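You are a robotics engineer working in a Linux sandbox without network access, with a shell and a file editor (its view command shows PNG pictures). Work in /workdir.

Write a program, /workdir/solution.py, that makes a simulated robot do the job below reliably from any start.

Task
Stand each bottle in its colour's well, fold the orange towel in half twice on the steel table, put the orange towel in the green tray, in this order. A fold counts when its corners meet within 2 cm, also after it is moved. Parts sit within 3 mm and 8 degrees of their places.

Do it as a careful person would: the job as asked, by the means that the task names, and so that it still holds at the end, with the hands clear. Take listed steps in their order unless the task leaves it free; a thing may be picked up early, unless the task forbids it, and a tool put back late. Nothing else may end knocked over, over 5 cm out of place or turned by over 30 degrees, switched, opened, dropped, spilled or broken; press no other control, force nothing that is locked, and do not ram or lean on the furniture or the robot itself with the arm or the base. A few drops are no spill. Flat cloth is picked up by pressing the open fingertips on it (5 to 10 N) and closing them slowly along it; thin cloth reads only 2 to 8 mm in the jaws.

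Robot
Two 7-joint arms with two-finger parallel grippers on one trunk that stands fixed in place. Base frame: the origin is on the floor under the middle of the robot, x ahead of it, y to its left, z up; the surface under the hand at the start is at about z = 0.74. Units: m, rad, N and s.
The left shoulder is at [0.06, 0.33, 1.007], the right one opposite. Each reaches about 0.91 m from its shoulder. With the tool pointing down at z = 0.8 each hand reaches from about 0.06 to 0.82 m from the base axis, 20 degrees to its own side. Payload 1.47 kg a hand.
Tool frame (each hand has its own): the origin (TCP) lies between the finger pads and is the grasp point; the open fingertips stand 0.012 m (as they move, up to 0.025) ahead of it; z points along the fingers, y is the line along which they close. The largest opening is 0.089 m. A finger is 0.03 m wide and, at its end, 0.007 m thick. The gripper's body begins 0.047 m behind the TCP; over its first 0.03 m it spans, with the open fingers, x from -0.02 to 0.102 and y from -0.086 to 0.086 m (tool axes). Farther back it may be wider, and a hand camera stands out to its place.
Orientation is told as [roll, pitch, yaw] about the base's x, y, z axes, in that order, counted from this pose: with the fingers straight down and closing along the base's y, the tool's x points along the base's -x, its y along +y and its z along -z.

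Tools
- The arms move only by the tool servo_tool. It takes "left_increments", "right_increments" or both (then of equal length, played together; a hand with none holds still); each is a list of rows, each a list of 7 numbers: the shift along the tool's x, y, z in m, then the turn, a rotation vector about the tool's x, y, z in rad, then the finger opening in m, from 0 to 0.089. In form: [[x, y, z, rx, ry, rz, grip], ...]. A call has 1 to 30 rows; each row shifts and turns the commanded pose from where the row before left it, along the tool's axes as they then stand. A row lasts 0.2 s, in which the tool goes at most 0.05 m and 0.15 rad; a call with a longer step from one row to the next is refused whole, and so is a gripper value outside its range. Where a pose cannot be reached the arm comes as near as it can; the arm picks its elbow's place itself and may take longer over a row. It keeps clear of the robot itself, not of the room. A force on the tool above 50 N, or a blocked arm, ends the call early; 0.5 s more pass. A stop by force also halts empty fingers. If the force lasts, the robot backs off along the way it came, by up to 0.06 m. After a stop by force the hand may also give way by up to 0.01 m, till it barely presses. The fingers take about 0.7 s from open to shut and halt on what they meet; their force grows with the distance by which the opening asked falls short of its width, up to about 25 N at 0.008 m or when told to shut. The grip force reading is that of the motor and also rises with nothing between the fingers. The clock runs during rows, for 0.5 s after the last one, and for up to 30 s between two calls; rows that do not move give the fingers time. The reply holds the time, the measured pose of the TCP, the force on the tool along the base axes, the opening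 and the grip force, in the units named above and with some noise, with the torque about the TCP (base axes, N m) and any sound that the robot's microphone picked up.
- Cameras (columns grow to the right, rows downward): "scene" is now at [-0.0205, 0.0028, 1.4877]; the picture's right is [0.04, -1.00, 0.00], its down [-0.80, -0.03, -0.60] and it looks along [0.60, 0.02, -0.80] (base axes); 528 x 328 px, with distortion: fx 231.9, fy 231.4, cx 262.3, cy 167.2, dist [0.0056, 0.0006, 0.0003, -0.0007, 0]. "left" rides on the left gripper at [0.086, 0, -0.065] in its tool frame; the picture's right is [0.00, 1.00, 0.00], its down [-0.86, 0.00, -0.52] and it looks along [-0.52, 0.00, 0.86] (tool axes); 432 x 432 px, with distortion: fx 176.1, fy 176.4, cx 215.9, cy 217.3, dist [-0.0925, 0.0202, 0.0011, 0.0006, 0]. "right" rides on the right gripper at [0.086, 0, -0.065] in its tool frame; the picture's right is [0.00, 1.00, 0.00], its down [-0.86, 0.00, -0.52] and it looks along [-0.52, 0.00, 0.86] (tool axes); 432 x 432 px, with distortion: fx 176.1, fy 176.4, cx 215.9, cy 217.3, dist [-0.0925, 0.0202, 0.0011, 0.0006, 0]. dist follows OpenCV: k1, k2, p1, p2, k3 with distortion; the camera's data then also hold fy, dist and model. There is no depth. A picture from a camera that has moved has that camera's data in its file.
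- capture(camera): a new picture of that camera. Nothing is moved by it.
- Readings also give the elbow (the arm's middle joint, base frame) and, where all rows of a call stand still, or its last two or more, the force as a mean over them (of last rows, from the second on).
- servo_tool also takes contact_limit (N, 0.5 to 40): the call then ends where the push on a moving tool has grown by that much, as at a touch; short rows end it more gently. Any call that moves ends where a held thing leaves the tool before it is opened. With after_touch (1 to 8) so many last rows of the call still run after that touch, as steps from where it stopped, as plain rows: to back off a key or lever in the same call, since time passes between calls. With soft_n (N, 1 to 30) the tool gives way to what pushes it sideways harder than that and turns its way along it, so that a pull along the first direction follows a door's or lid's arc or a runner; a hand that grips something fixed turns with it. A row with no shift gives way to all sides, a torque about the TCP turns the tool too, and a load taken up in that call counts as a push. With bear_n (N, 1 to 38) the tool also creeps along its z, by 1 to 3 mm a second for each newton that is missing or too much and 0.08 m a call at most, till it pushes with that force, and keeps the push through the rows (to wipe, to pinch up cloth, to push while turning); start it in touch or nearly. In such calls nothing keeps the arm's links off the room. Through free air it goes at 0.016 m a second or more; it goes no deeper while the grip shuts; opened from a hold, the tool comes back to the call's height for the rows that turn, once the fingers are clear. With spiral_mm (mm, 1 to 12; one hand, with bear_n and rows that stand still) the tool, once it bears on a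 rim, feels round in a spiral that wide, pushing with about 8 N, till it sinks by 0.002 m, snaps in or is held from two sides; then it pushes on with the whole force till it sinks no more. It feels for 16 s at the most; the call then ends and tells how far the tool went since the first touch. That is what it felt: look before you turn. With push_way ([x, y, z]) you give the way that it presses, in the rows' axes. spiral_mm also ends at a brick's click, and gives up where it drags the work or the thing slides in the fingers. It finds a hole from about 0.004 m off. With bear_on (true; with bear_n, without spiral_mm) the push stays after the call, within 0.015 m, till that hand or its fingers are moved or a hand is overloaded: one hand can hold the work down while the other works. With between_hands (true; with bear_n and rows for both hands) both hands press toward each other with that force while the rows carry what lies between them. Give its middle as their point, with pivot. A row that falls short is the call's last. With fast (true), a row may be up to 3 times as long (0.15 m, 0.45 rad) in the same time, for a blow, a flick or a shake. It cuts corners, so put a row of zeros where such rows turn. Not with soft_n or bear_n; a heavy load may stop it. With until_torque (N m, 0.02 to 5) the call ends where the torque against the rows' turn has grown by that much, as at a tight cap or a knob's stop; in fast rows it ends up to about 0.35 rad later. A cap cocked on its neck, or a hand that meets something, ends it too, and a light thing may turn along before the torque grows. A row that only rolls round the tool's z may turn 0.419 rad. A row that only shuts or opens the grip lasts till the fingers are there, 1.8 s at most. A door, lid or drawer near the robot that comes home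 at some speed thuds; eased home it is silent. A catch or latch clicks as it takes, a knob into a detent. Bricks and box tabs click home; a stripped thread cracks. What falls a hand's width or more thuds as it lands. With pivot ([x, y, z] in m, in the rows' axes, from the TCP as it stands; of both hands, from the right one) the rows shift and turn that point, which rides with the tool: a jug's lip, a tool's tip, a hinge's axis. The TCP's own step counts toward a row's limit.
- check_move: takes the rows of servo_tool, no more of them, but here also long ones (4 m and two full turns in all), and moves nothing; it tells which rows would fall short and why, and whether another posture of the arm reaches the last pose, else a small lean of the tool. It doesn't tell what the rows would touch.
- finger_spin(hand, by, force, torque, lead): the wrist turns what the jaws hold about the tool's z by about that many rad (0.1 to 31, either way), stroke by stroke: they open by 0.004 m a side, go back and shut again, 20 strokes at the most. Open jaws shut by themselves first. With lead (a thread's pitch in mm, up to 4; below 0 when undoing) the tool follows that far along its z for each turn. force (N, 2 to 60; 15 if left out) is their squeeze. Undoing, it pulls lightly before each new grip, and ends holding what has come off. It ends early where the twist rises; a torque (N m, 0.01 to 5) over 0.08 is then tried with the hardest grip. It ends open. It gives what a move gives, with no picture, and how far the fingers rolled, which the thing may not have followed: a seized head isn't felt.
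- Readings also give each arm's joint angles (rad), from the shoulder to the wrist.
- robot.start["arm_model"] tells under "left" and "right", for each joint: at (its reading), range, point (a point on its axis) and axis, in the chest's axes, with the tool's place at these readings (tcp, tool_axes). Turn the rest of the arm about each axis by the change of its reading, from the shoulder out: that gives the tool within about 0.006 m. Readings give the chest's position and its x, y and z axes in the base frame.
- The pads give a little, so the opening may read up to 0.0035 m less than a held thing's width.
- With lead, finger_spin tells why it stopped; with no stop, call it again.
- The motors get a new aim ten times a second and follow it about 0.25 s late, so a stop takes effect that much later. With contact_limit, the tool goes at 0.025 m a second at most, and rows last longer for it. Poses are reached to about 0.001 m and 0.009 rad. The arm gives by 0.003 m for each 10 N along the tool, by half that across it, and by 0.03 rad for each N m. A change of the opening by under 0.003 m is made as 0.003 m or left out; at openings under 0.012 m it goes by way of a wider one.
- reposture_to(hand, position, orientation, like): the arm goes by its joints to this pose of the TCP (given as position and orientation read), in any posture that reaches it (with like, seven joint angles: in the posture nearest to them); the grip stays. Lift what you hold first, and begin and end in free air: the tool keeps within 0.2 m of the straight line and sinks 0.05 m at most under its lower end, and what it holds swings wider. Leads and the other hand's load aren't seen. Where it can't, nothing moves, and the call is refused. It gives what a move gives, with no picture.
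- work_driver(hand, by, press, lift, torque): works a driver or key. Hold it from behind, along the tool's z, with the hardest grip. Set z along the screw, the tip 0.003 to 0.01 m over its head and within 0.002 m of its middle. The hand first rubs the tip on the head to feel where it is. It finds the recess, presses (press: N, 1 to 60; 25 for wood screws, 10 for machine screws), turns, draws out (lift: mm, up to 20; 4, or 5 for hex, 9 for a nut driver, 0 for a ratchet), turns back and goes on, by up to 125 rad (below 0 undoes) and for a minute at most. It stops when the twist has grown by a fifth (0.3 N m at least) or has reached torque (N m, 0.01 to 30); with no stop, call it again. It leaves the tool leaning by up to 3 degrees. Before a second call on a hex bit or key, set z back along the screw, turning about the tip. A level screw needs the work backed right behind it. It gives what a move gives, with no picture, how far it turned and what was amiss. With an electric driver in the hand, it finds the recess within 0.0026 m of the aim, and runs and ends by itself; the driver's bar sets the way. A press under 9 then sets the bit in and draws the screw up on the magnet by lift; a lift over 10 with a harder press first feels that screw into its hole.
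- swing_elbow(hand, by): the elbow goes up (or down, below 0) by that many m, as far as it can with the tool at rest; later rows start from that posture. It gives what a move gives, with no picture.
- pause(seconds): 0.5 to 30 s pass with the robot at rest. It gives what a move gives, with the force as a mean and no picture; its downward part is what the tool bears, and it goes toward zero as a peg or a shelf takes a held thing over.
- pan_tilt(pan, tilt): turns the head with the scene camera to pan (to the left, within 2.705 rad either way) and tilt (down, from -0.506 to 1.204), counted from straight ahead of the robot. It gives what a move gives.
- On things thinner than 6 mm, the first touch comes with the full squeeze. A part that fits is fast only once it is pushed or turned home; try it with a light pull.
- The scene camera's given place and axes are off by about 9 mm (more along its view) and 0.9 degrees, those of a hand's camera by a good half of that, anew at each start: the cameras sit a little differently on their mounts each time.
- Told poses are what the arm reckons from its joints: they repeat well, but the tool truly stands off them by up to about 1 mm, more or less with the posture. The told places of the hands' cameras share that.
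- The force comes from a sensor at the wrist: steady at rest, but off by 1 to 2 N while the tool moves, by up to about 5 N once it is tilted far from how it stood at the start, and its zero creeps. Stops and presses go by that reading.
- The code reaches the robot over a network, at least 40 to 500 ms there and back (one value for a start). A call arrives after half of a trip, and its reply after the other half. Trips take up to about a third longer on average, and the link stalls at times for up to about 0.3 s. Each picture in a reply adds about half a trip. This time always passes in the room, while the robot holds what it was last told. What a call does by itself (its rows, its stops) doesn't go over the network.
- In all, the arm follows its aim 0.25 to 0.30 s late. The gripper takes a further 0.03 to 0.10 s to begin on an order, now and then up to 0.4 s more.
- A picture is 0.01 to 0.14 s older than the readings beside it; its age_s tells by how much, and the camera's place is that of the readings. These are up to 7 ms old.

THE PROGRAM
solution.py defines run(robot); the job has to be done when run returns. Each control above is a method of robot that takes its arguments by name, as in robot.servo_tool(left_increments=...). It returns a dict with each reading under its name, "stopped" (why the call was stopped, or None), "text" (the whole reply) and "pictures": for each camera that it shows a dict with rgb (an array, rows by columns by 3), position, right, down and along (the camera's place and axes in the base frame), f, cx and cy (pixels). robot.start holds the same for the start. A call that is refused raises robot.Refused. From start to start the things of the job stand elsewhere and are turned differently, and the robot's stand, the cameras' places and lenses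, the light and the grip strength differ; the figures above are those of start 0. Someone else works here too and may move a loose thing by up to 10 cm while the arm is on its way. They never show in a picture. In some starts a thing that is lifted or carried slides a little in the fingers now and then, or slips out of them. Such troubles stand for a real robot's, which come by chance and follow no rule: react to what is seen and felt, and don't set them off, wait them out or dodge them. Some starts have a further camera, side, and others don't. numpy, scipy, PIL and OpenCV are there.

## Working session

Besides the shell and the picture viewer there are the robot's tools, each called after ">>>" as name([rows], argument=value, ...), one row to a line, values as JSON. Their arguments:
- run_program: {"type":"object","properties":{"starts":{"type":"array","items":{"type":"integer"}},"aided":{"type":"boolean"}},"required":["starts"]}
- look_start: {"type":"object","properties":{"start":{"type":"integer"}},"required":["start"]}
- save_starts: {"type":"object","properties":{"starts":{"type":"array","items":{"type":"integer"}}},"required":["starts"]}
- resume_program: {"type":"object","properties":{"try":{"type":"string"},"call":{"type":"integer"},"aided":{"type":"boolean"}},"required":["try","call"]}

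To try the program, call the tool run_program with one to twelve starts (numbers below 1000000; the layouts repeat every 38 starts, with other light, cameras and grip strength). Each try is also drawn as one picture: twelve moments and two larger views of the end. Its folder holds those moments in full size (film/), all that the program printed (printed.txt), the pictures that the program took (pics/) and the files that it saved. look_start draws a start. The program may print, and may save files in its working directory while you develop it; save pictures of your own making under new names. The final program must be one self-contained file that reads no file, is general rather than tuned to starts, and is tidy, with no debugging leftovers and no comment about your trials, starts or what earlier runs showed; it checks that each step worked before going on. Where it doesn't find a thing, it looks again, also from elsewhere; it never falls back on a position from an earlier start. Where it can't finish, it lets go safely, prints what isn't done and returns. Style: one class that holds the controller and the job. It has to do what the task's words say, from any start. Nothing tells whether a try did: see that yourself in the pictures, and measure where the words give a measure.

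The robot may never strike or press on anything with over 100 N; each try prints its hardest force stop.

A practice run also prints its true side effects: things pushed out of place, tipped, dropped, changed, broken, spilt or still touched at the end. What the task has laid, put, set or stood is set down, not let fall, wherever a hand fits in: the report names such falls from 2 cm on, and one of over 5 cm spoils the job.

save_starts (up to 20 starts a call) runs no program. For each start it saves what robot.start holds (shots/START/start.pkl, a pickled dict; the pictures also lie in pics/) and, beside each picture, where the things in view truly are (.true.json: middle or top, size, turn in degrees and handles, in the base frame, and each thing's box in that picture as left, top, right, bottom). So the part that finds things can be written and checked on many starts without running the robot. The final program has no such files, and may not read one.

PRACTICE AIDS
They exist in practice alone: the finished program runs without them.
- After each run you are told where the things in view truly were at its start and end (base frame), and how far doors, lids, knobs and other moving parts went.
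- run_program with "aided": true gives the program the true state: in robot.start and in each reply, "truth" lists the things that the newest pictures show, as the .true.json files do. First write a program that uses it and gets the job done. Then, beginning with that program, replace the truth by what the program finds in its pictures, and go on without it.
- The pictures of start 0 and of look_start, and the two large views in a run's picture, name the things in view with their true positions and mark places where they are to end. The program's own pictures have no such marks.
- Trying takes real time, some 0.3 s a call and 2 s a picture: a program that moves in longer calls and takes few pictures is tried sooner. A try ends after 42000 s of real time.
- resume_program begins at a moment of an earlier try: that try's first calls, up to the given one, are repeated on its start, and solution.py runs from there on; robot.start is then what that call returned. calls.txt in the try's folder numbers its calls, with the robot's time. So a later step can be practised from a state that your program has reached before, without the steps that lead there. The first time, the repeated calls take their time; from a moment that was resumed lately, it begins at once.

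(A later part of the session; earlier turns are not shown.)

View /workdir/dev/a.png

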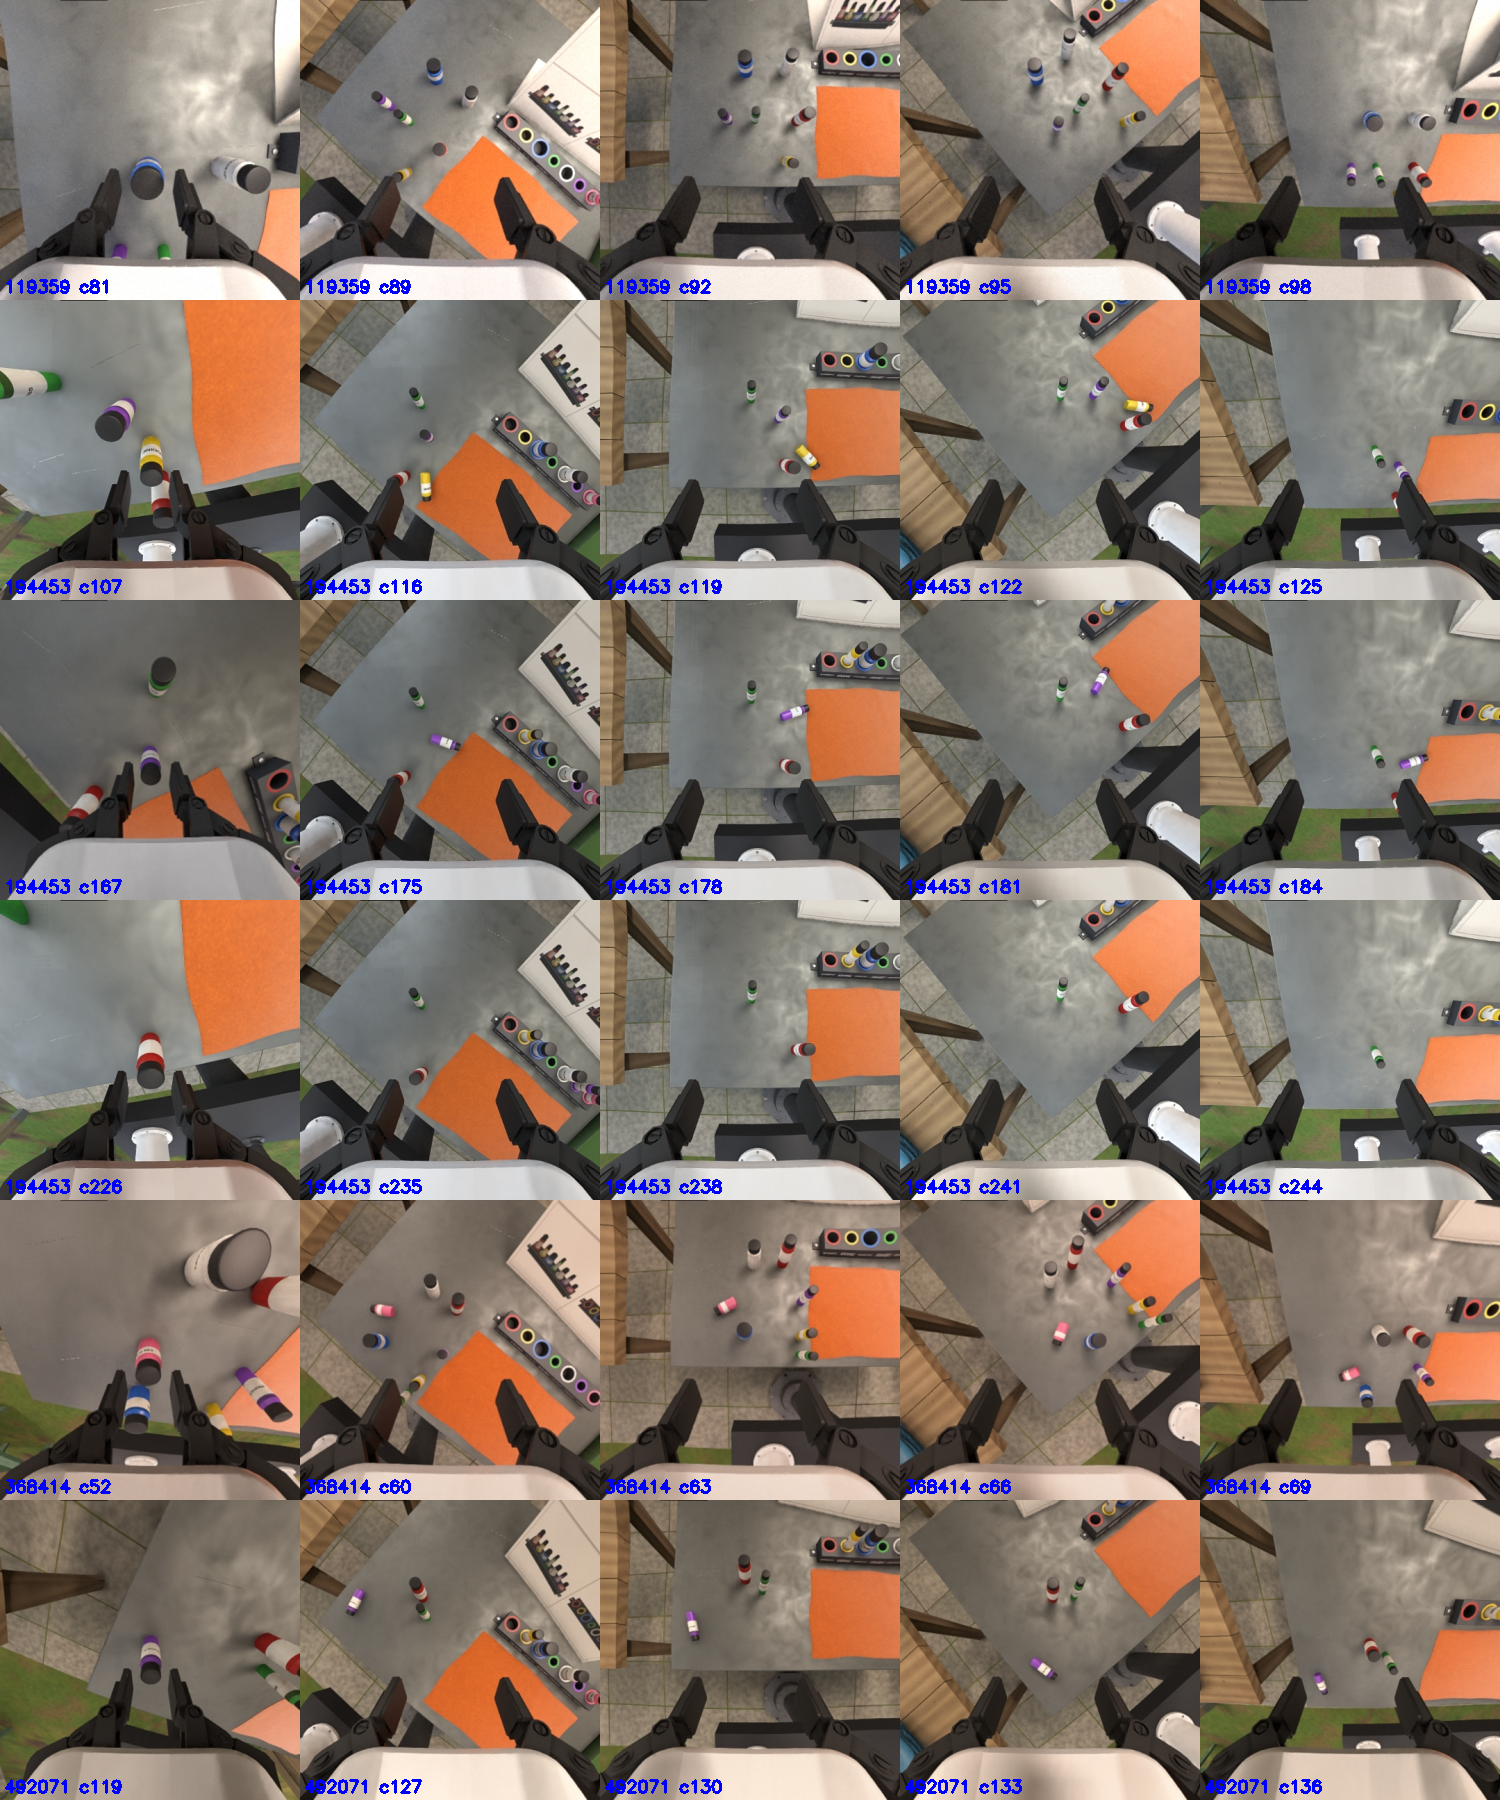

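View /workdir/dev/b.png

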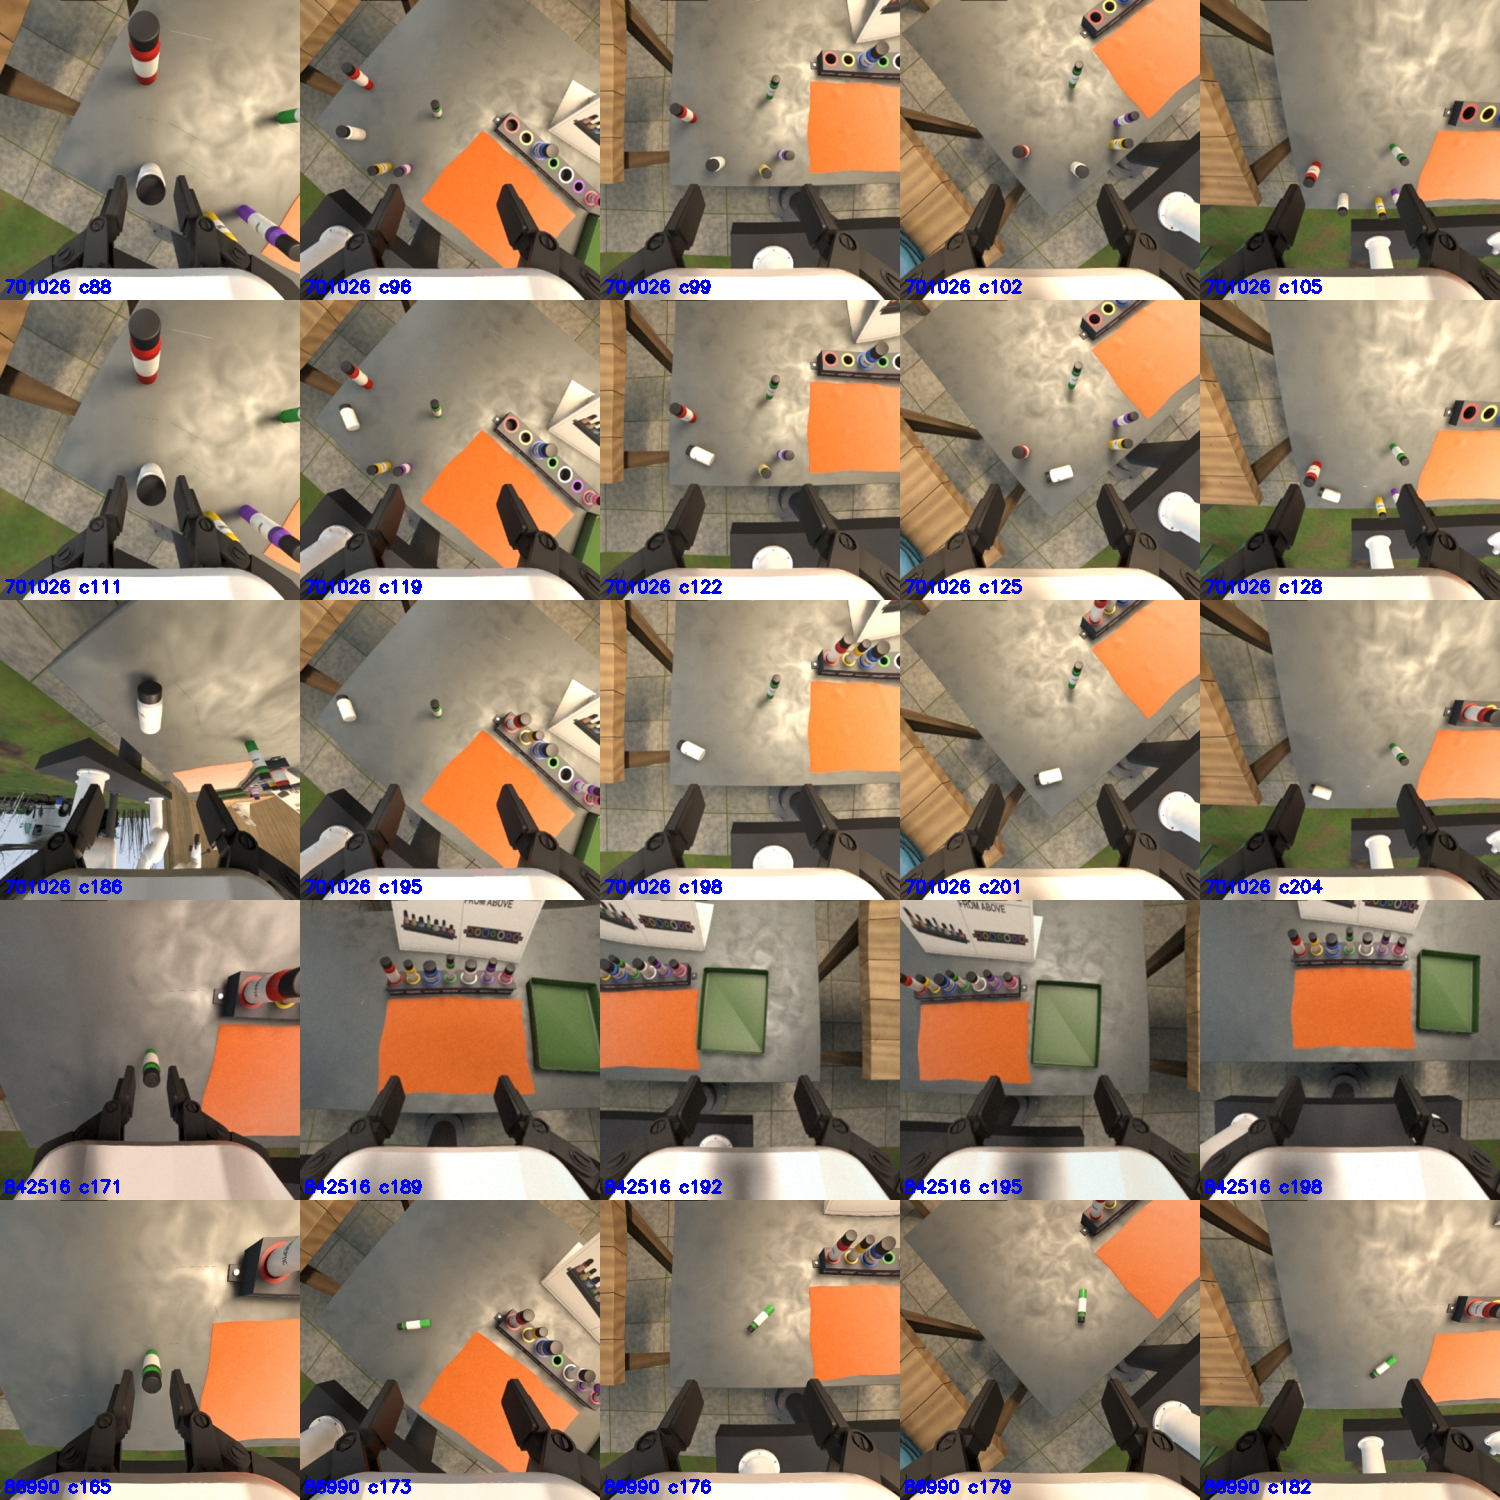

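```bash
cd /workdir; python3 - <<'E'
import glob,cv2,numpy as np
ims=[]
for d in sorted(glob.glob('runs/041*')):
    im=cv2.imread(sorted(glob.glob(d+'/film/*.png'))[-1]); h,w=im.shape[:2]
    im=cv2.resize(im[int(.1*h):int(.8*h),int(.12*w):int(.9*w)],(520,290),interpolation=cv2.INTER_CUBIC); cv2.putText(im,d[14:],(4,284),0,.7,(255,255,255),2); ims.append(im)
cv2.imwrite('dev/a.png',np.vstack([np.hstack(ims[i:i+3]) for i in range(0,12,3)]))
E
for d in runs/041*; do cmp solution.py $d/solution.py; done; grep -n "open(\|pickle\|truth\|print(\|imwrite\|import \|^class " solution.py; echo; grep -n "#" solution.py | cut -c1-160; echo; ls runs | awk -F'_start' '{print $1, $2, $2%38}' | awk '$3==12||$3==24||$3==27'
```

```text
2:from itertools import product
3:from types import SimpleNamespace
5:import cv2
6:import numpy as np
7:from scipy.ndimage import gaussian_filter1d, map_coordinates, maximum_filter
8:from scipy.optimize import least_squares
9:from scipy.spatial import KDTree
10:from scipy.spatial.transform import Rotation
599:class Job:
1573:            print(f"Stopped: {trouble}. Not done: {'; '.join(self.undone)}.")

17:# The bottles, in the order of their wells from left to right.
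22:LABEL = 0.027                   # the height at which a label begins
23:CAP = 0.9 * RADIUS - 0.0008     # the radius of each cap
24:# Hue in degrees, the spread of that hue, and the least saturation.
28:# The rack: the height of its top, how far its front is from the wells, their pitch, the width of the ring round each.
34:# How far the table reaches from the middle well toward the robot, and to each side.
38:HANG = 0.153                    # how far the twice folded towel hangs below the fingertips
39:TUG = 0.055                     # the longest pull at a towel that is caught
43:# How a hand can hold a standing bottle: its lean, and how far the TCP is below the bottle's top.
46:LOOK_DOWN = 0.54                # the lean at which a hand's camera looks straight down
47:CARRY = TABLE + 0.115           # a carried bottle's foot, or a fingertip, clears every bottle at this height
53:ACROSS = 0.28                   # how far a hand may go past the robot's middle, toward the parked hand
57:# ---------------------------------------------------------------- geometry
155:# ---------------------------------------------------------------- the arm and the room it needs
213:# ---------------------------------------------------------------- pictures
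273:    # An overexposed channel is brighter than it reads, so it is not toned down.
294:            # Dark things beside the towel glow in its colour, so only what is bright counts as towel.
323:# ---------------------------------------------------------------- the rack
410:# ---------------------------------------------------------------- the bottles
535:# ---------------------------------------------------------------- the towel and the tray
610:        self.bottles = {}       # foot and axis of each bottle that has been found
616:    # ------------------------------------------------------------ moving
718:    # ------------------------------------------------------------ looking
785:    # ------------------------------------------------------------ finding the bottles
835:    # ------------------------------------------------------------ choosing a grasp
851:        # The card behind the rack is a tent whose front leans back.
985:    # ------------------------------------------------------------ handling a bottle
1128:    # ------------------------------------------------------------ the towel
1227:        # Roll the hand until the fingertip on the table bears a little more than the one on the stack.
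1337:        # A towel that holds fast may halt the arm, which is no knock.
1424:        # Lifting one end draws the other one in a little.
1448:    # ------------------------------------------------------------ into the tray
1519:        # A short draw to the side before letting go pulls the lower layers flat.
1552:    # ------------------------------------------------------------ the job

018 772 12
020 810 12
023 1012 24
023 1015 27
024 100 24
024 1012 24
024 1015 27
024 103 27
024 138 24
024 141 27
024 24 24
024 27 27
024 62 24
024 65 27
025 100 24
025 103 27
025 24 24
025 27 27
025 62 24
025 65 27
026 100 24
026 103 27
026 24 24
026 27 27
026 62 24
026 65 27
027 100 24
027 103 27
027 138 24
027 141 27
027 24 24
027 27 27
027 62 24
027 65 27
028 100 24
028 138 24
028 24 24
028 27 27
028 62 24
028 65 27
029 1012 24
029 1015 27
029 962 12
031 1012 24
032 848 12
032 886 12
032 898 24
032 901 27
032 924 12
032 936 24
032 939 27
032 974 24
032 977 27
033 544 12
033 556 24
033 559 27
033 582 12
033 594 24
033 597 27
033 620 12
033 632 24
033 635 27
033 658 12
033 670 24
033 673 27
034 544 12
034 556 24
034 559 27
034 582 12
034 594 24
034 597 27
034 620 12
034 632 24
034 635 27
034 670 24
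034 673 27
034 708 24
035 67553 27
```

View /workdir/dev/a.png

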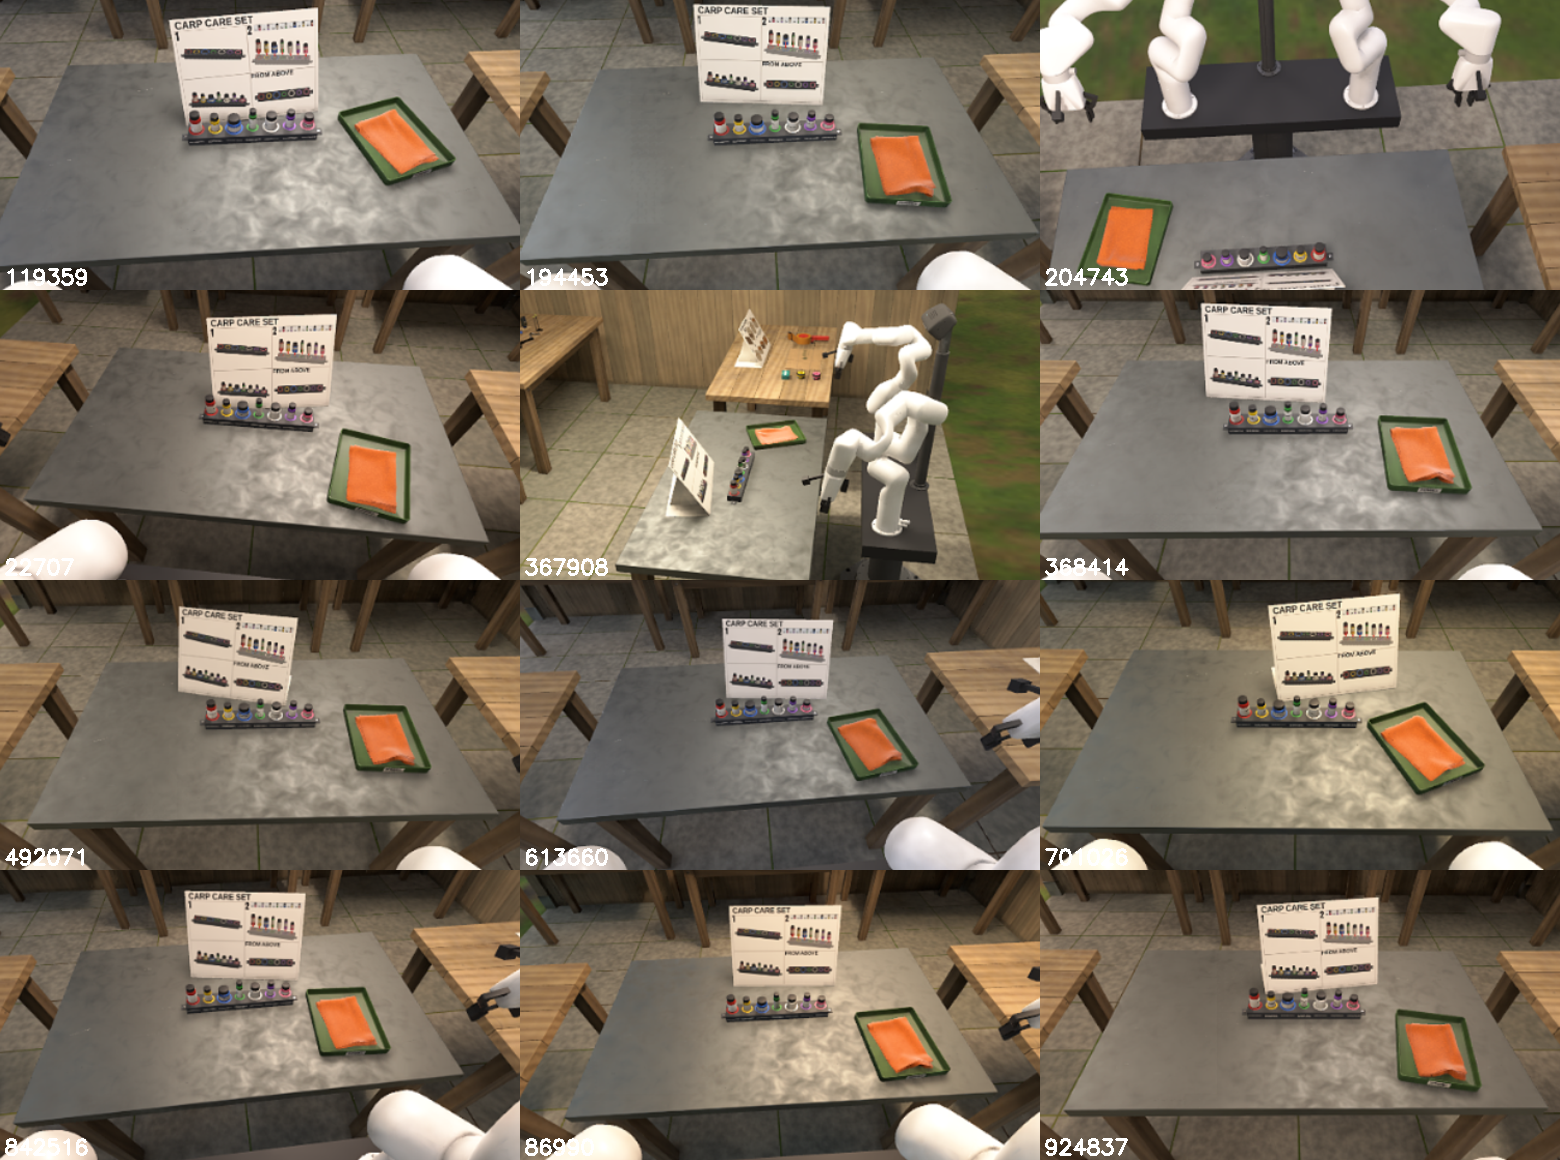

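```bash
cd /workdir; cat src/b_cam.py; sed -n 1,105p src/c_bottle.py; cat src/d_cloth.py
```

```text
# ---------------------------------------------------------------- pictures

def new_view(picture, hand, pose, width):
    return SimpleNamespace(
        hand=hand, pose=pose, width=width, rgb=picture["rgb"].astype(np.float32), masks={}, hsv=None,
        told_at=np.array(picture["position"], float),
        told_axes=np.array([picture["right"], picture["down"], picture["along"]], float).T,
        lens=np.array([[picture["f"], 0, picture["cx"]], [0, picture.get("fy", picture["f"]), picture["cy"]], [0, 0, 1]]),
        dist=np.array(picture.get("dist", np.zeros(5)), float))


def mounted(view, error):
    """Correct the camera's told place and axes by its mounting error: a shift and a turn in its own axes."""
    view.at = view.told_at + view.told_axes @ error[:3]
    view.axes = view.told_axes @ turn(error[3:])
    return view


def project(view, points):
    local = (points - view.at) @ view.axes
    depth = np.maximum(local[..., 2], 1e-3)
    x, y = local[..., 0] / depth, local[..., 1] / depth
    k1, k2, p1, p2 = view.dist[:4]
    r = np.minimum(x * x + y * y, 9.0)
    gain = 1 + k1 * r + k2 * r * r
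    u = x * gain + 2 * p1 * x * y + p2 * (r + 2 * x * x)
    v = y * gain + 2 * p2 * x * y + p1 * (r + 2 * y * y)
    return np.clip(np.stack([u, v], -1) * view.lens.diagonal()[:2] + view.lens[:2, 2], -2e3, 2e3)


def on_plane(view, pixels, z):
    """Where the rays through these pixels meet the level plane at height z."""
    flat = cv2.undistortPointsIter(np.asarray(pixels, float).reshape(-1, 1, 2), view.lens, view.dist,
                                   None, None, (cv2.TERM_CRITERIA_COUNT, 12, 0)).reshape(-1, 2)
    rays = np.c_[flat, np.ones(len(flat))] @ view.axes.T
    return view.at + rays * (z - view.at[2]) / np.minimum(rays[:, 2:], -1e-3)


def sample(image, pixels, outside=0.0):
    return map_coordinates(image, [pixels[..., 1], pixels[..., 0]], order=1, cval=outside)


def balance(view):
    """Take out the colour cast and the exposure, with the steel table as grey; mark what the hand hides."""
    rows, columns = view.rgb.shape[:2]
    place, axes = view.pose
    view.clear = np.ones((rows, columns), np.float32)
    palm = np.array([[0.02, -0.1, -0.07], [0.042, 0.1, -0.05]])
    for box in [*hand_boxes(view.width)[:8], palm]:
        points = grid(*np.linspace(*box, 5).T).reshape(-1, 3)
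        hull = cv2.convexHull(project(view, place + points @ axes.T).astype(np.int32))
        cv2.fillConvexPoly(view.clear, hull, 0)
    view.clear = cv2.erode(view.clear, np.ones((5, 5)))
    pixels = grid(np.arange(0, columns, 4), np.arange(0, rows, 4)).reshape(-1, 2)
    spots, colours = on_plane(view, pixels, TABLE), view.rgb[pixels[:, 1], pixels[:, 0]] + 1
    grey = ((view.clear[pixels[:, 1], pixels[:, 0]] > 0) & (colours.max(1) < 1.5 * colours.min(1))
            & (colours.max(1) < 235) & (colours.min(1) > 35))
    steel = grey & (abs(spots[:, 0] - 0.62) < 0.25) & (abs(spots[:, 1]) < 0.6)
    colours = colours[steel] if steel.sum() > 100 else colours[grey] if grey.sum() > 100 else np.full((1, 3), 128.0)
    gain = np.median(colours / colours.mean(1, keepdims=True), 0) * np.median(colours.mean(1))
    # An overexposed channel is brighter than it reads, so it is not toned down.
    view.rgb = (view.rgb / (gain + (gain.min() - gain) * ramp(view.rgb, 235, 252))).astype(np.float32)
    view.hsv = cv2.cvtColor(cv2.GaussianBlur(view.rgb, (0, 0), 0.6) + 0.03, cv2.COLOR_RGB2HSV)
    view.value = view.rgb.max(2)
    return view


def mask(view, name):
    """How well each pixel shows this colour, from 0 to 1."""
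    if name not in view.masks:
        hue, saturation, value = np.moveaxis(view.hsv, 2, 0)
        if name == "white":
            match = ramp(value, 0.75, 1.25) * ramp(saturation, 0.35, 0.2)
        elif name == "paper":
            match = ramp(value, 1.15, 1.45) * ramp(saturation, 0.35, 0.2)
        elif name == "tinted":
            match = ramp(saturation, 0.2, 0.4)
        elif name == "dark":
            match = ramp(value, 0.9, 0.45) * ramp(saturation, 0.45, 0.3)
        else:
            centre, spread, least = HUES[name]
            # Dark things beside the towel glow in its colour, so only what is bright counts as towel.
            dim, bright = (0.5, 0.9) if name == "towel" else (0.12, 0.25)
            match = (ramp(abs(wrap(hue - centre, 360)), 1.4 * spread, 0.7 * spread)
                     * ramp(saturation, 0.6 * least, 1.4 * least) * ramp(value, dim, bright))
        view.masks[name] = (match * view.clear).astype(np.float32)
    return view.masks[name]


def steps(profiles, offsets):
    """The offset and the strength of the steepest fall along each profile."""
    slope = -gaussian_filter1d(profiles, 2, axis=-1, order=1, mode="nearest")
    whole = np.isfinite(slope).all(-1)
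    slope = np.nan_to_num(slope)
    best = slope[..., 1:-1].argmax(-1)[..., None] + 1
    a, b, c = (np.take_along_axis(slope, best + i, -1)[..., 0] for i in (-1, 0, 1))
    part = np.clip(0.5 * (a - c) / np.minimum(a - 2 * b + c, -1e-9), -1, 1)
    return offsets[best[..., 0]] + part * (offsets[1] - offsets[0]), b * whole * (b >= a) * (b >= c)


def robust_solve(matrix, values, scale, weights=1.0):
    """Linear least squares that gives little weight to outliers; returns the solution and the residuals."""
    residual = np.zeros(len(values))
    for width in scale * np.array([8, 8, 4, 2, 1, 1, 1]):
        w = weights / np.sqrt(1 + (residual / width) ** 2)
        solution = np.linalg.lstsq(matrix * w[:, None], values * w, rcond=None)[0]
        residual = values - matrix @ solution
    return solution, residual


# ---------------------------------------------------------------- the rack

def wells_of(rack):
    """The middles of the seven wells; the rack is (x, y, z, yaw) of its middle well."""
    return rack[:3] + np.outer(3 - np.arange(7), level(rack[3] + np.pi / 2)) * PITCH


def find_rack(views):
    """Match the row of coloured rings on the rack's top; returns the rack and how many rings support it."""
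    step = 0.002
    plane = grid(np.arange(0.5, 1.0, step), np.arange(-0.5, 0.45, step), [RACK_TOP])[:, :, 0]
    distance = np.hypot(*np.moveaxis(grid(*[np.arange(-18, 19) * step] * 2), -1, 0))
    pixels = [project(view, plane) for view in views]
    answers = {}
    for k in set(range(7)) - {WHITE}:
        ring = abs(distance - RADIUS[k] - 0.004) < 0.003
        hole, beyond = distance < RADIUS[k] - 0.002, abs(distance - RADIUS[k] - 0.0125) < 0.002
        kernel = ring / ring.sum() - hole / hole.sum() - beyond / beyond.sum()
        seen = [cv2.filter2D(sample(mask(view, NAMES[k]), uv), -1, kernel) for view, uv in zip(views, pixels)]
        answers[k] = maximum_filter(np.clip(np.max(seen, 0), 0, 0.5), 4)
    best = (-1.0,)
    for yaw in np.radians([0, -3, 3, -6, 6]):
        shifts = np.round(wells_of(np.array([0, 0, 0, yaw]))[:, :2] / step).astype(int)
        rings = np.array([np.roll(answer, -shifts[k], (0, 1)) for k, answer in answers.items()])
        total = cv2.GaussianBlur(rings.sum(0), (0, 0), 1.0) * (1 - abs(yaw))
        i, j = np.unravel_index(total.argmax(), total.shape)
        if total[i, j] > best[0]:
            best = (total[i, j], np.r_[plane[i, j], yaw], int((rings[:, i, j] > 0.12).sum()))
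    return best[1:]


def fit_ring(view, centre, k, spans=(0.005, 0.003, 0.002), least=34):
    """Fit the outer edge of ring k near `centre`; returns its middle, or None if too little of it shows."""
    outward, radius = circle(48), RADIUS[k] + RING
    for span in spans:
        offsets = np.arange(-span, span + 1e-9, 0.00025)
        pixels = project(view, centre + outward[:, None] * (radius + offsets)[:, None])
        found, strength = steps(sample(view.value, pixels, np.nan), offsets)
        good = (strength > 0.012) & (sample(view.clear, pixels).min(1) > 0.5)
        if good.sum() < least:
            return None
        solution, residual = robust_solve(np.c_[outward[good, :2], np.ones(good.sum())], found[good], 0.0003)
        centre, radius = centre + at(solution, 0), radius + solution[2]
    fits = (abs(residual) < 0.0006).sum() >= least and abs(radius - RADIUS[k] - RING) < 0.002
    return centre if fits else None


def ring_marks(view, wells):
    """The pixels of the rings' middles in this view, as (k, pixel)."""
    shifts = grid(*[np.arange(-0.02, 0.0201, 0.002)] * 2, [0.0]).reshape(-1, 1, 3)
    total = 0
    for k, well in enumerate(wells):
        for radius, sign in ((RADIUS[k] + 0.004, 1), (RADIUS[k] - 0.004, -1)):
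            pixels = project(view, well + shifts + circle(12) * radius)
            total = total + sign * sample(mask(view, NAMES[k]), pixels).mean(1)
    shift = shifts[np.argmax(total), 0]
    centres = [fit_ring(view, well + shift, k) for k, well in enumerate(wells)]
    return [(k, project(view, centre)) for k, centre in enumerate(centres) if centre is not None]


def calibrate(views, rack, mounts):
    """Solve for the rack and both cameras' mounting errors from the rings in all views."""
    hands = list(mounts)
    state = np.r_[rack, np.ravel([mounts[hand] for hand in hands])]
    leeway = np.r_[0.0002, np.tile([0.005] * 3 + [0.009] * 3, len(hands))]

    def apply(state):
        for view in views:
            mounted(view, state[4:].reshape(-1, 6)[hands.index(view.hand)])
        return wells_of(state[:4])

    def misfit(state):
        wells = apply(state)
        errors = [project(view, wells[k]) - pixel for view, k, pixel in marks]
        return np.r_[np.ravel(errors), 0.2 * np.r_[state[2] - RACK_TOP, state[4:]] / leeway]

    for _ in range(3):
        wells = apply(state)
        marks = [(view, k, pixel) for view in views for k, pixel in ring_marks(view, wells)]
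        fit = least_squares(misfit, state, loss="soft_l1", f_scale=0.3, x_scale=0.001)
        state = fit.x
    apply(state)
    close = np.hypot(*fit.fun[:2 * len(marks)].reshape(-1, 2).T) < 0.7
    support = {hand: sum(ok and mark[0].hand == hand for ok, mark in zip(close, marks)) for hand in hands}
    return state[:4], dict(zip(hands, state[4:].reshape(-1, 6))), support


# ---------------------------------------------------------------- the bottles

def edge_strength(view, points, tangents, blur):
    """How strong an edge runs along each tangent, from 0 to 1, and whether the point is in sight."""
    if blur not in view.masks:
        smooth = cv2.GaussianBlur(np.sqrt(view.rgb + 0.02), (0, 0), blur)
        dx, dy = (cv2.Sobel(smooth, -1, *way, ksize=1) * np.hypot(blur, 1) for way in ((1, 0), (0, 1)))
        view.masks[blur] = (dx * dx).sum(2), (dx * dy).sum(2), (dy * dy).sum(2)
    pixels = project(view, points)
    a, b = np.moveaxis(project(view, points + 0.0005 * tangents) - pixels, -1, 0)
    xx, xy, yy = (sample(image, pixels) for image in view.masks[blur])
    across = (b * b * xx - 2 * a * b * xy + a * a * yy) / (a * a + b * b + 1e-12)
    strength = np.sqrt(np.maximum(2 * across - xx - yy, 0))
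    return strength / (strength + 0.25), sample(view.clear, pixels)


def facing(view, k, feet, axes):
    """For each bottle three rows: its axis, across it, and toward the camera; and how much from the side it is seen."""
    sight = view.at - feet - axes * HEIGHT[k] / 2
    across = np.cross(sight / np.linalg.norm(sight, axis=1, keepdims=True), axes)
    sidelong = np.linalg.norm(across, axis=1)
    across /= sidelong[:, None] + 1e-9
    return np.stack([axes + 0 * across, across, np.cross(axes, across)], 1), sidelong


def contour_score(view, k, feet, axes, blur):
    """How well the edges of bottle k show in each of these poses; about 1 at best."""
    r, h = RADIUS[k], HEIGHT[k]
    bands = [(t, r) for t in (0.0, LABEL, h - 0.026)[:1 if k == WHITE else 3]] + [(h - 0.015, CAP[k])]
    marks = [(t, radius, angle, 1) for t, radius in bands for angle in np.linspace(-1.1, 1.1, 7)]
    marks += [(h, CAP[k], angle, 1) for angle in np.pi + np.linspace(-1.3, 1.3, 11)]
    flanks = [(t, r) for t in np.linspace(0.004, h - 0.026, 4)] + [(h - 0.008, CAP[k]), (h - 0.004, CAP[k])]
    marks += [(t, radius, angle, 0) for t, radius in flanks for angle in (-1.4, 1.4)]
    t, radius, angle, curved = np.array(marks).T
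    frames = facing(view, k, feet, axes)[0]
    points = feet[:, None] + np.c_[t, radius * np.sin(angle), radius * np.cos(angle)] @ frames
    tangents = np.c_[1 - curved, curved * np.cos(angle), -curved * np.sin(angle)] @ frames
    strength, seen = edge_strength(view, points, tangents, blur)
    return ((strength - 0.2) * seen).mean(1) / 0.4


def bottle_match(view, k, feet, frames):
    """How well one view shows bottle k; each frame's rows are its axis, across it, and toward the camera."""
    r, h = RADIUS[k], HEIGHT[k]

    def seen(name, points):
        return sample(mask(view, name), project(view, feet[:, None] + np.array(points) @ frames)).mean(1)

    def band(heights, radius=r):
        return [[t, s * radius, np.sqrt(1 - s * s) * radius] for t in heights for s in (-0.7, 0, 0.7)]

    def beside(heights, radius=r, sides=(-1, 1)):
        return [[t, s * (radius + gap), 0] for t in heights for s in sides for gap in (0.002, 0.004)]

    foot, shoulder, label = [0.003, 0.013, 0.023], [h - 0.023, h - 0.018], [0.031, h - 0.030]
    around = [beside([h - 0.008, h], 0.8 * r + 0.001, [side]) for side in (-1, 1)]
    around += [band(shoulder), [[h + 0.004, s * 0.5 * r, -0.8 * r - 0.003] for s in (-1, 0, 1)]]
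    cap = seen("dark", band([h - 0.010, h - 0.005], 0.8 * r)) - np.max([seen("dark", p) for p in around], 0)
    if k == WHITE:
        body = shoulder + label + foot[1:]
        printed = np.min([seen("paper", beside(foot + label, r + 0.003, [side])) for side in (-1, 1)], 0)
        return (cap * (0.5 + 0.5 * seen("white", band(body))) * (1 - printed) + 0.3 * seen("white", band(body))
                - 0.3 * seen("white", beside(body)) - seen("tinted", band(shoulder + foot)))
    name = NAMES[k]
    return (0.3 * cap + 0.45 * seen(name, band(foot)) + 0.35 * seen(name, band(shoulder))
            - 0.15 * seen(name, band(label + [-0.004])) - 0.4 * seen(name, beside(foot + shoulder)))


def bottle_score(views, k, feet, axes, least_weight, edges):
    """How well bottle k, with its foot at `feet` and its axis along `axes`, explains the views; about 1 at best."""
    total, weights = 0, 0
    for view in views:
        frames, sidelong = facing(view, k, feet, axes)
        ends = project(view, feet[:, None] + np.array([[0, 0, RADIUS[k]], [HEIGHT[k], 0, 0]]) @ frames)
        weight = sample(view.clear, ends).min(1) * ramp(sidelong, 0.05, 0.5)
        match = bottle_match(view, k, feet, frames)
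        if edges:
            match = 0.7 * match + 0.5 * contour_score(view, k, feet, axes, 1.2)
        total, weights = total + weight * match, weights + weight
    return total / np.maximum(weights, least_weight)


def find_bottle(views, k, spots, lying=False, least_weight=2.2):
    """The best pose of bottle k over these spots of the table, standing or lying: (score, foot, axis)."""
    name, mark = ("dark", HEIGHT[k] - 0.006) if k == WHITE else (NAMES[k], 0.013)
    marks = spots + UP * (RADIUS[k] if lying else mark)
    marks = marks[np.max([sample(mask(view, name), project(view, marks)) for view in views], 0) > 0.3]
    if not len(marks):
        return -1.0, None, None
    yaws = np.linspace(0, 2 * np.pi, 24, endpoint=False) if lying else [0.0]
    poses = np.c_[np.repeat(marks, len(yaws), 0), np.tile(yaws, len(marks))]

    def placed(poses):
        axes = np.c_[np.cos(poses[:, 3]), np.sin(poses[:, 3]), 0 * poses[:, 3]] if lying else UP + 0 * poses[:, :3]
        return poses[:, :3] - axes * mark, axes

    moves = grid([-1, 0, 1], [-1, 0, 1], [0], [-20, 0, 20] if lying else [0]).reshape(-1, 4)
    poses = poses[np.argsort(-bottle_score(views, k, *placed(poses), least_weight, False))[:400]]
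    for step, kept in ((0.003, 12), (0.002, 6), (0.001, 3), (0.001, 1), (0.0005, 1), (0.00025, 1)):
        poses = poses[np.argsort(-bottle_score(views, k, *placed(poses), least_weight, True))[:kept]]
        poses = np.unique((poses[:, None] + moves * step).reshape(-1, 4).round(6), axis=0)
    scores = bottle_score(views, k, *placed(poses), least_weight, True)
    feet, axes = placed(poses)
    return scores.max(), feet[scores.argmax()], axes[scores.argmax()]

# ---------------------------------------------------------------- the towel and the tray

def outline(view, name, z, rack, least=0.004):
    """The rectangle round the largest patch of this colour on the table, seen on the plane at height z.

    Its axis u points away from the robot and v to the left; `whole` tells that no part of it is out of sight.
    Its corners are the patch's own: near right, far right, far left and near left.
    """
    step = 0.002
    plane = grid(rack[0] + np.arange(-0.45, 0.25, step), rack[1] + np.arange(-0.63, 0.63, step), [z])[:, :, 0]
    pixels = project(view, plane)
    seen = sample(view.clear - (name != "towel") * mask(view, "towel"), pixels)
    patch = sample(mask(view, name), pixels) > 0.5 * np.maximum(seen, 0.5)
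    patch = cv2.morphologyEx(patch.astype(np.uint8), cv2.MORPH_OPEN, np.ones((2, 2)), anchor=(1, 1))
    contours = cv2.findContours(patch, cv2.RETR_EXTERNAL, cv2.CHAIN_APPROX_NONE)[0]
    contour = max(contours, key=lambda c: cv2.contourArea(cv2.convexHull(c)), default=None)
    if contour is None or cv2.contourArea(cv2.convexHull(contour)) * step ** 2 < least:
        return None
    columns, rows = contour[:, 0].T
    border = plane[rows, columns]
    hidden = maximum_filter(seen < 0.5, 7)[rows, columns]
    angle = wrap(-np.radians(cv2.minAreaRect(contour)[2]), np.pi / 2)
    for _ in range(2):
        u, v = level(angle), level(angle + np.pi / 2)
        local = border @ np.array([u, v]).T
        low, high = np.percentile(local, [4, 96], axis=0)
        middle, size = (low + high) / 2, high - low
        local -= middle
        side = (abs(local) - size / 2).argmax(1)
        sign = np.sign(local[np.arange(len(side)), side])
        along = local[np.arange(len(side)), 1 - side] * (1 - 2 * side)
        terms = np.c_[side == 0, side == 1, (side == 0) * sign, (side == 1) * sign, -along]
        shown = ~hidden if (~hidden).sum() > 20 else hidden
        gaps = local[np.arange(len(side)), side] - sign * size[side] / 2
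        change = robust_solve(terms[shown], gaps[shown], 0.003)[0]
        centre = at((middle[0] + change[0]) * u + (middle[1] + change[1]) * v, TABLE)
        size, angle = size + 2 * change[2:4] + step, angle + change[4]
    u, v = level(angle), level(angle + np.pi / 2)
    corners = np.array([at(border[np.argmax(border @ way)], TABLE) for way in (-u - v, u - v, u + v, v - u)])
    return SimpleNamespace(centre=centre, u=u, v=v, size=size, border=border, corners=corners,
                           whole=hidden.mean() < 0.03, fill=cv2.contourArea(contour) * step ** 2 / size.prod())


def towel_edge(view, point, outward, thickness, span=0.03):
    """The point of the towel's edge on the line through `point` along `outward`; None if it isn't seen."""
    offsets = np.arange(-span, span + 1e-9, 0.0005)
    lines = at(point, TABLE + thickness) + np.outer(np.linspace(-0.012, 0.012, 7), np.cross(UP, outward))
    pixels = project(view, lines[:, None] + outward * offsets[:, None])
    orange = sample(mask(view, "towel"), pixels) > 0.5
    last = len(offsets) - 1 - orange[:, ::-1].argmax(1)
    near = abs(np.arange(len(offsets)) - last[:, None]) <= 10
    redness = np.where(near, sample(view.rgb[..., 0] - view.rgb[..., 2], pixels), np.nan)
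    half = (np.nanmax(redness, 1) + np.nanmin(redness, 1)) / 2
    found = offsets[last] + ((redness > half[:, None]).sum(1) - 10.5) * 0.0005
    good = (last > 10) & (last < len(offsets) - 11) & (np.where(near, sample(view.clear, pixels), 1).min(1) > 0.5)
    return at(point + outward * np.median(found[good]), TABLE) if good.sum() >= 3 else None


def towel_end(view, end, u, outward, inset):
    """The point near `end` on an end of the folded towel that lies `inset` from its open side, which is toward u."""
    side = towel_edge(view, end + u * inset - outward * 0.035, u, 0.004)
    return None if side is None else towel_edge(view, side + outward * 0.035 - u * inset, outward, 0.004)
```

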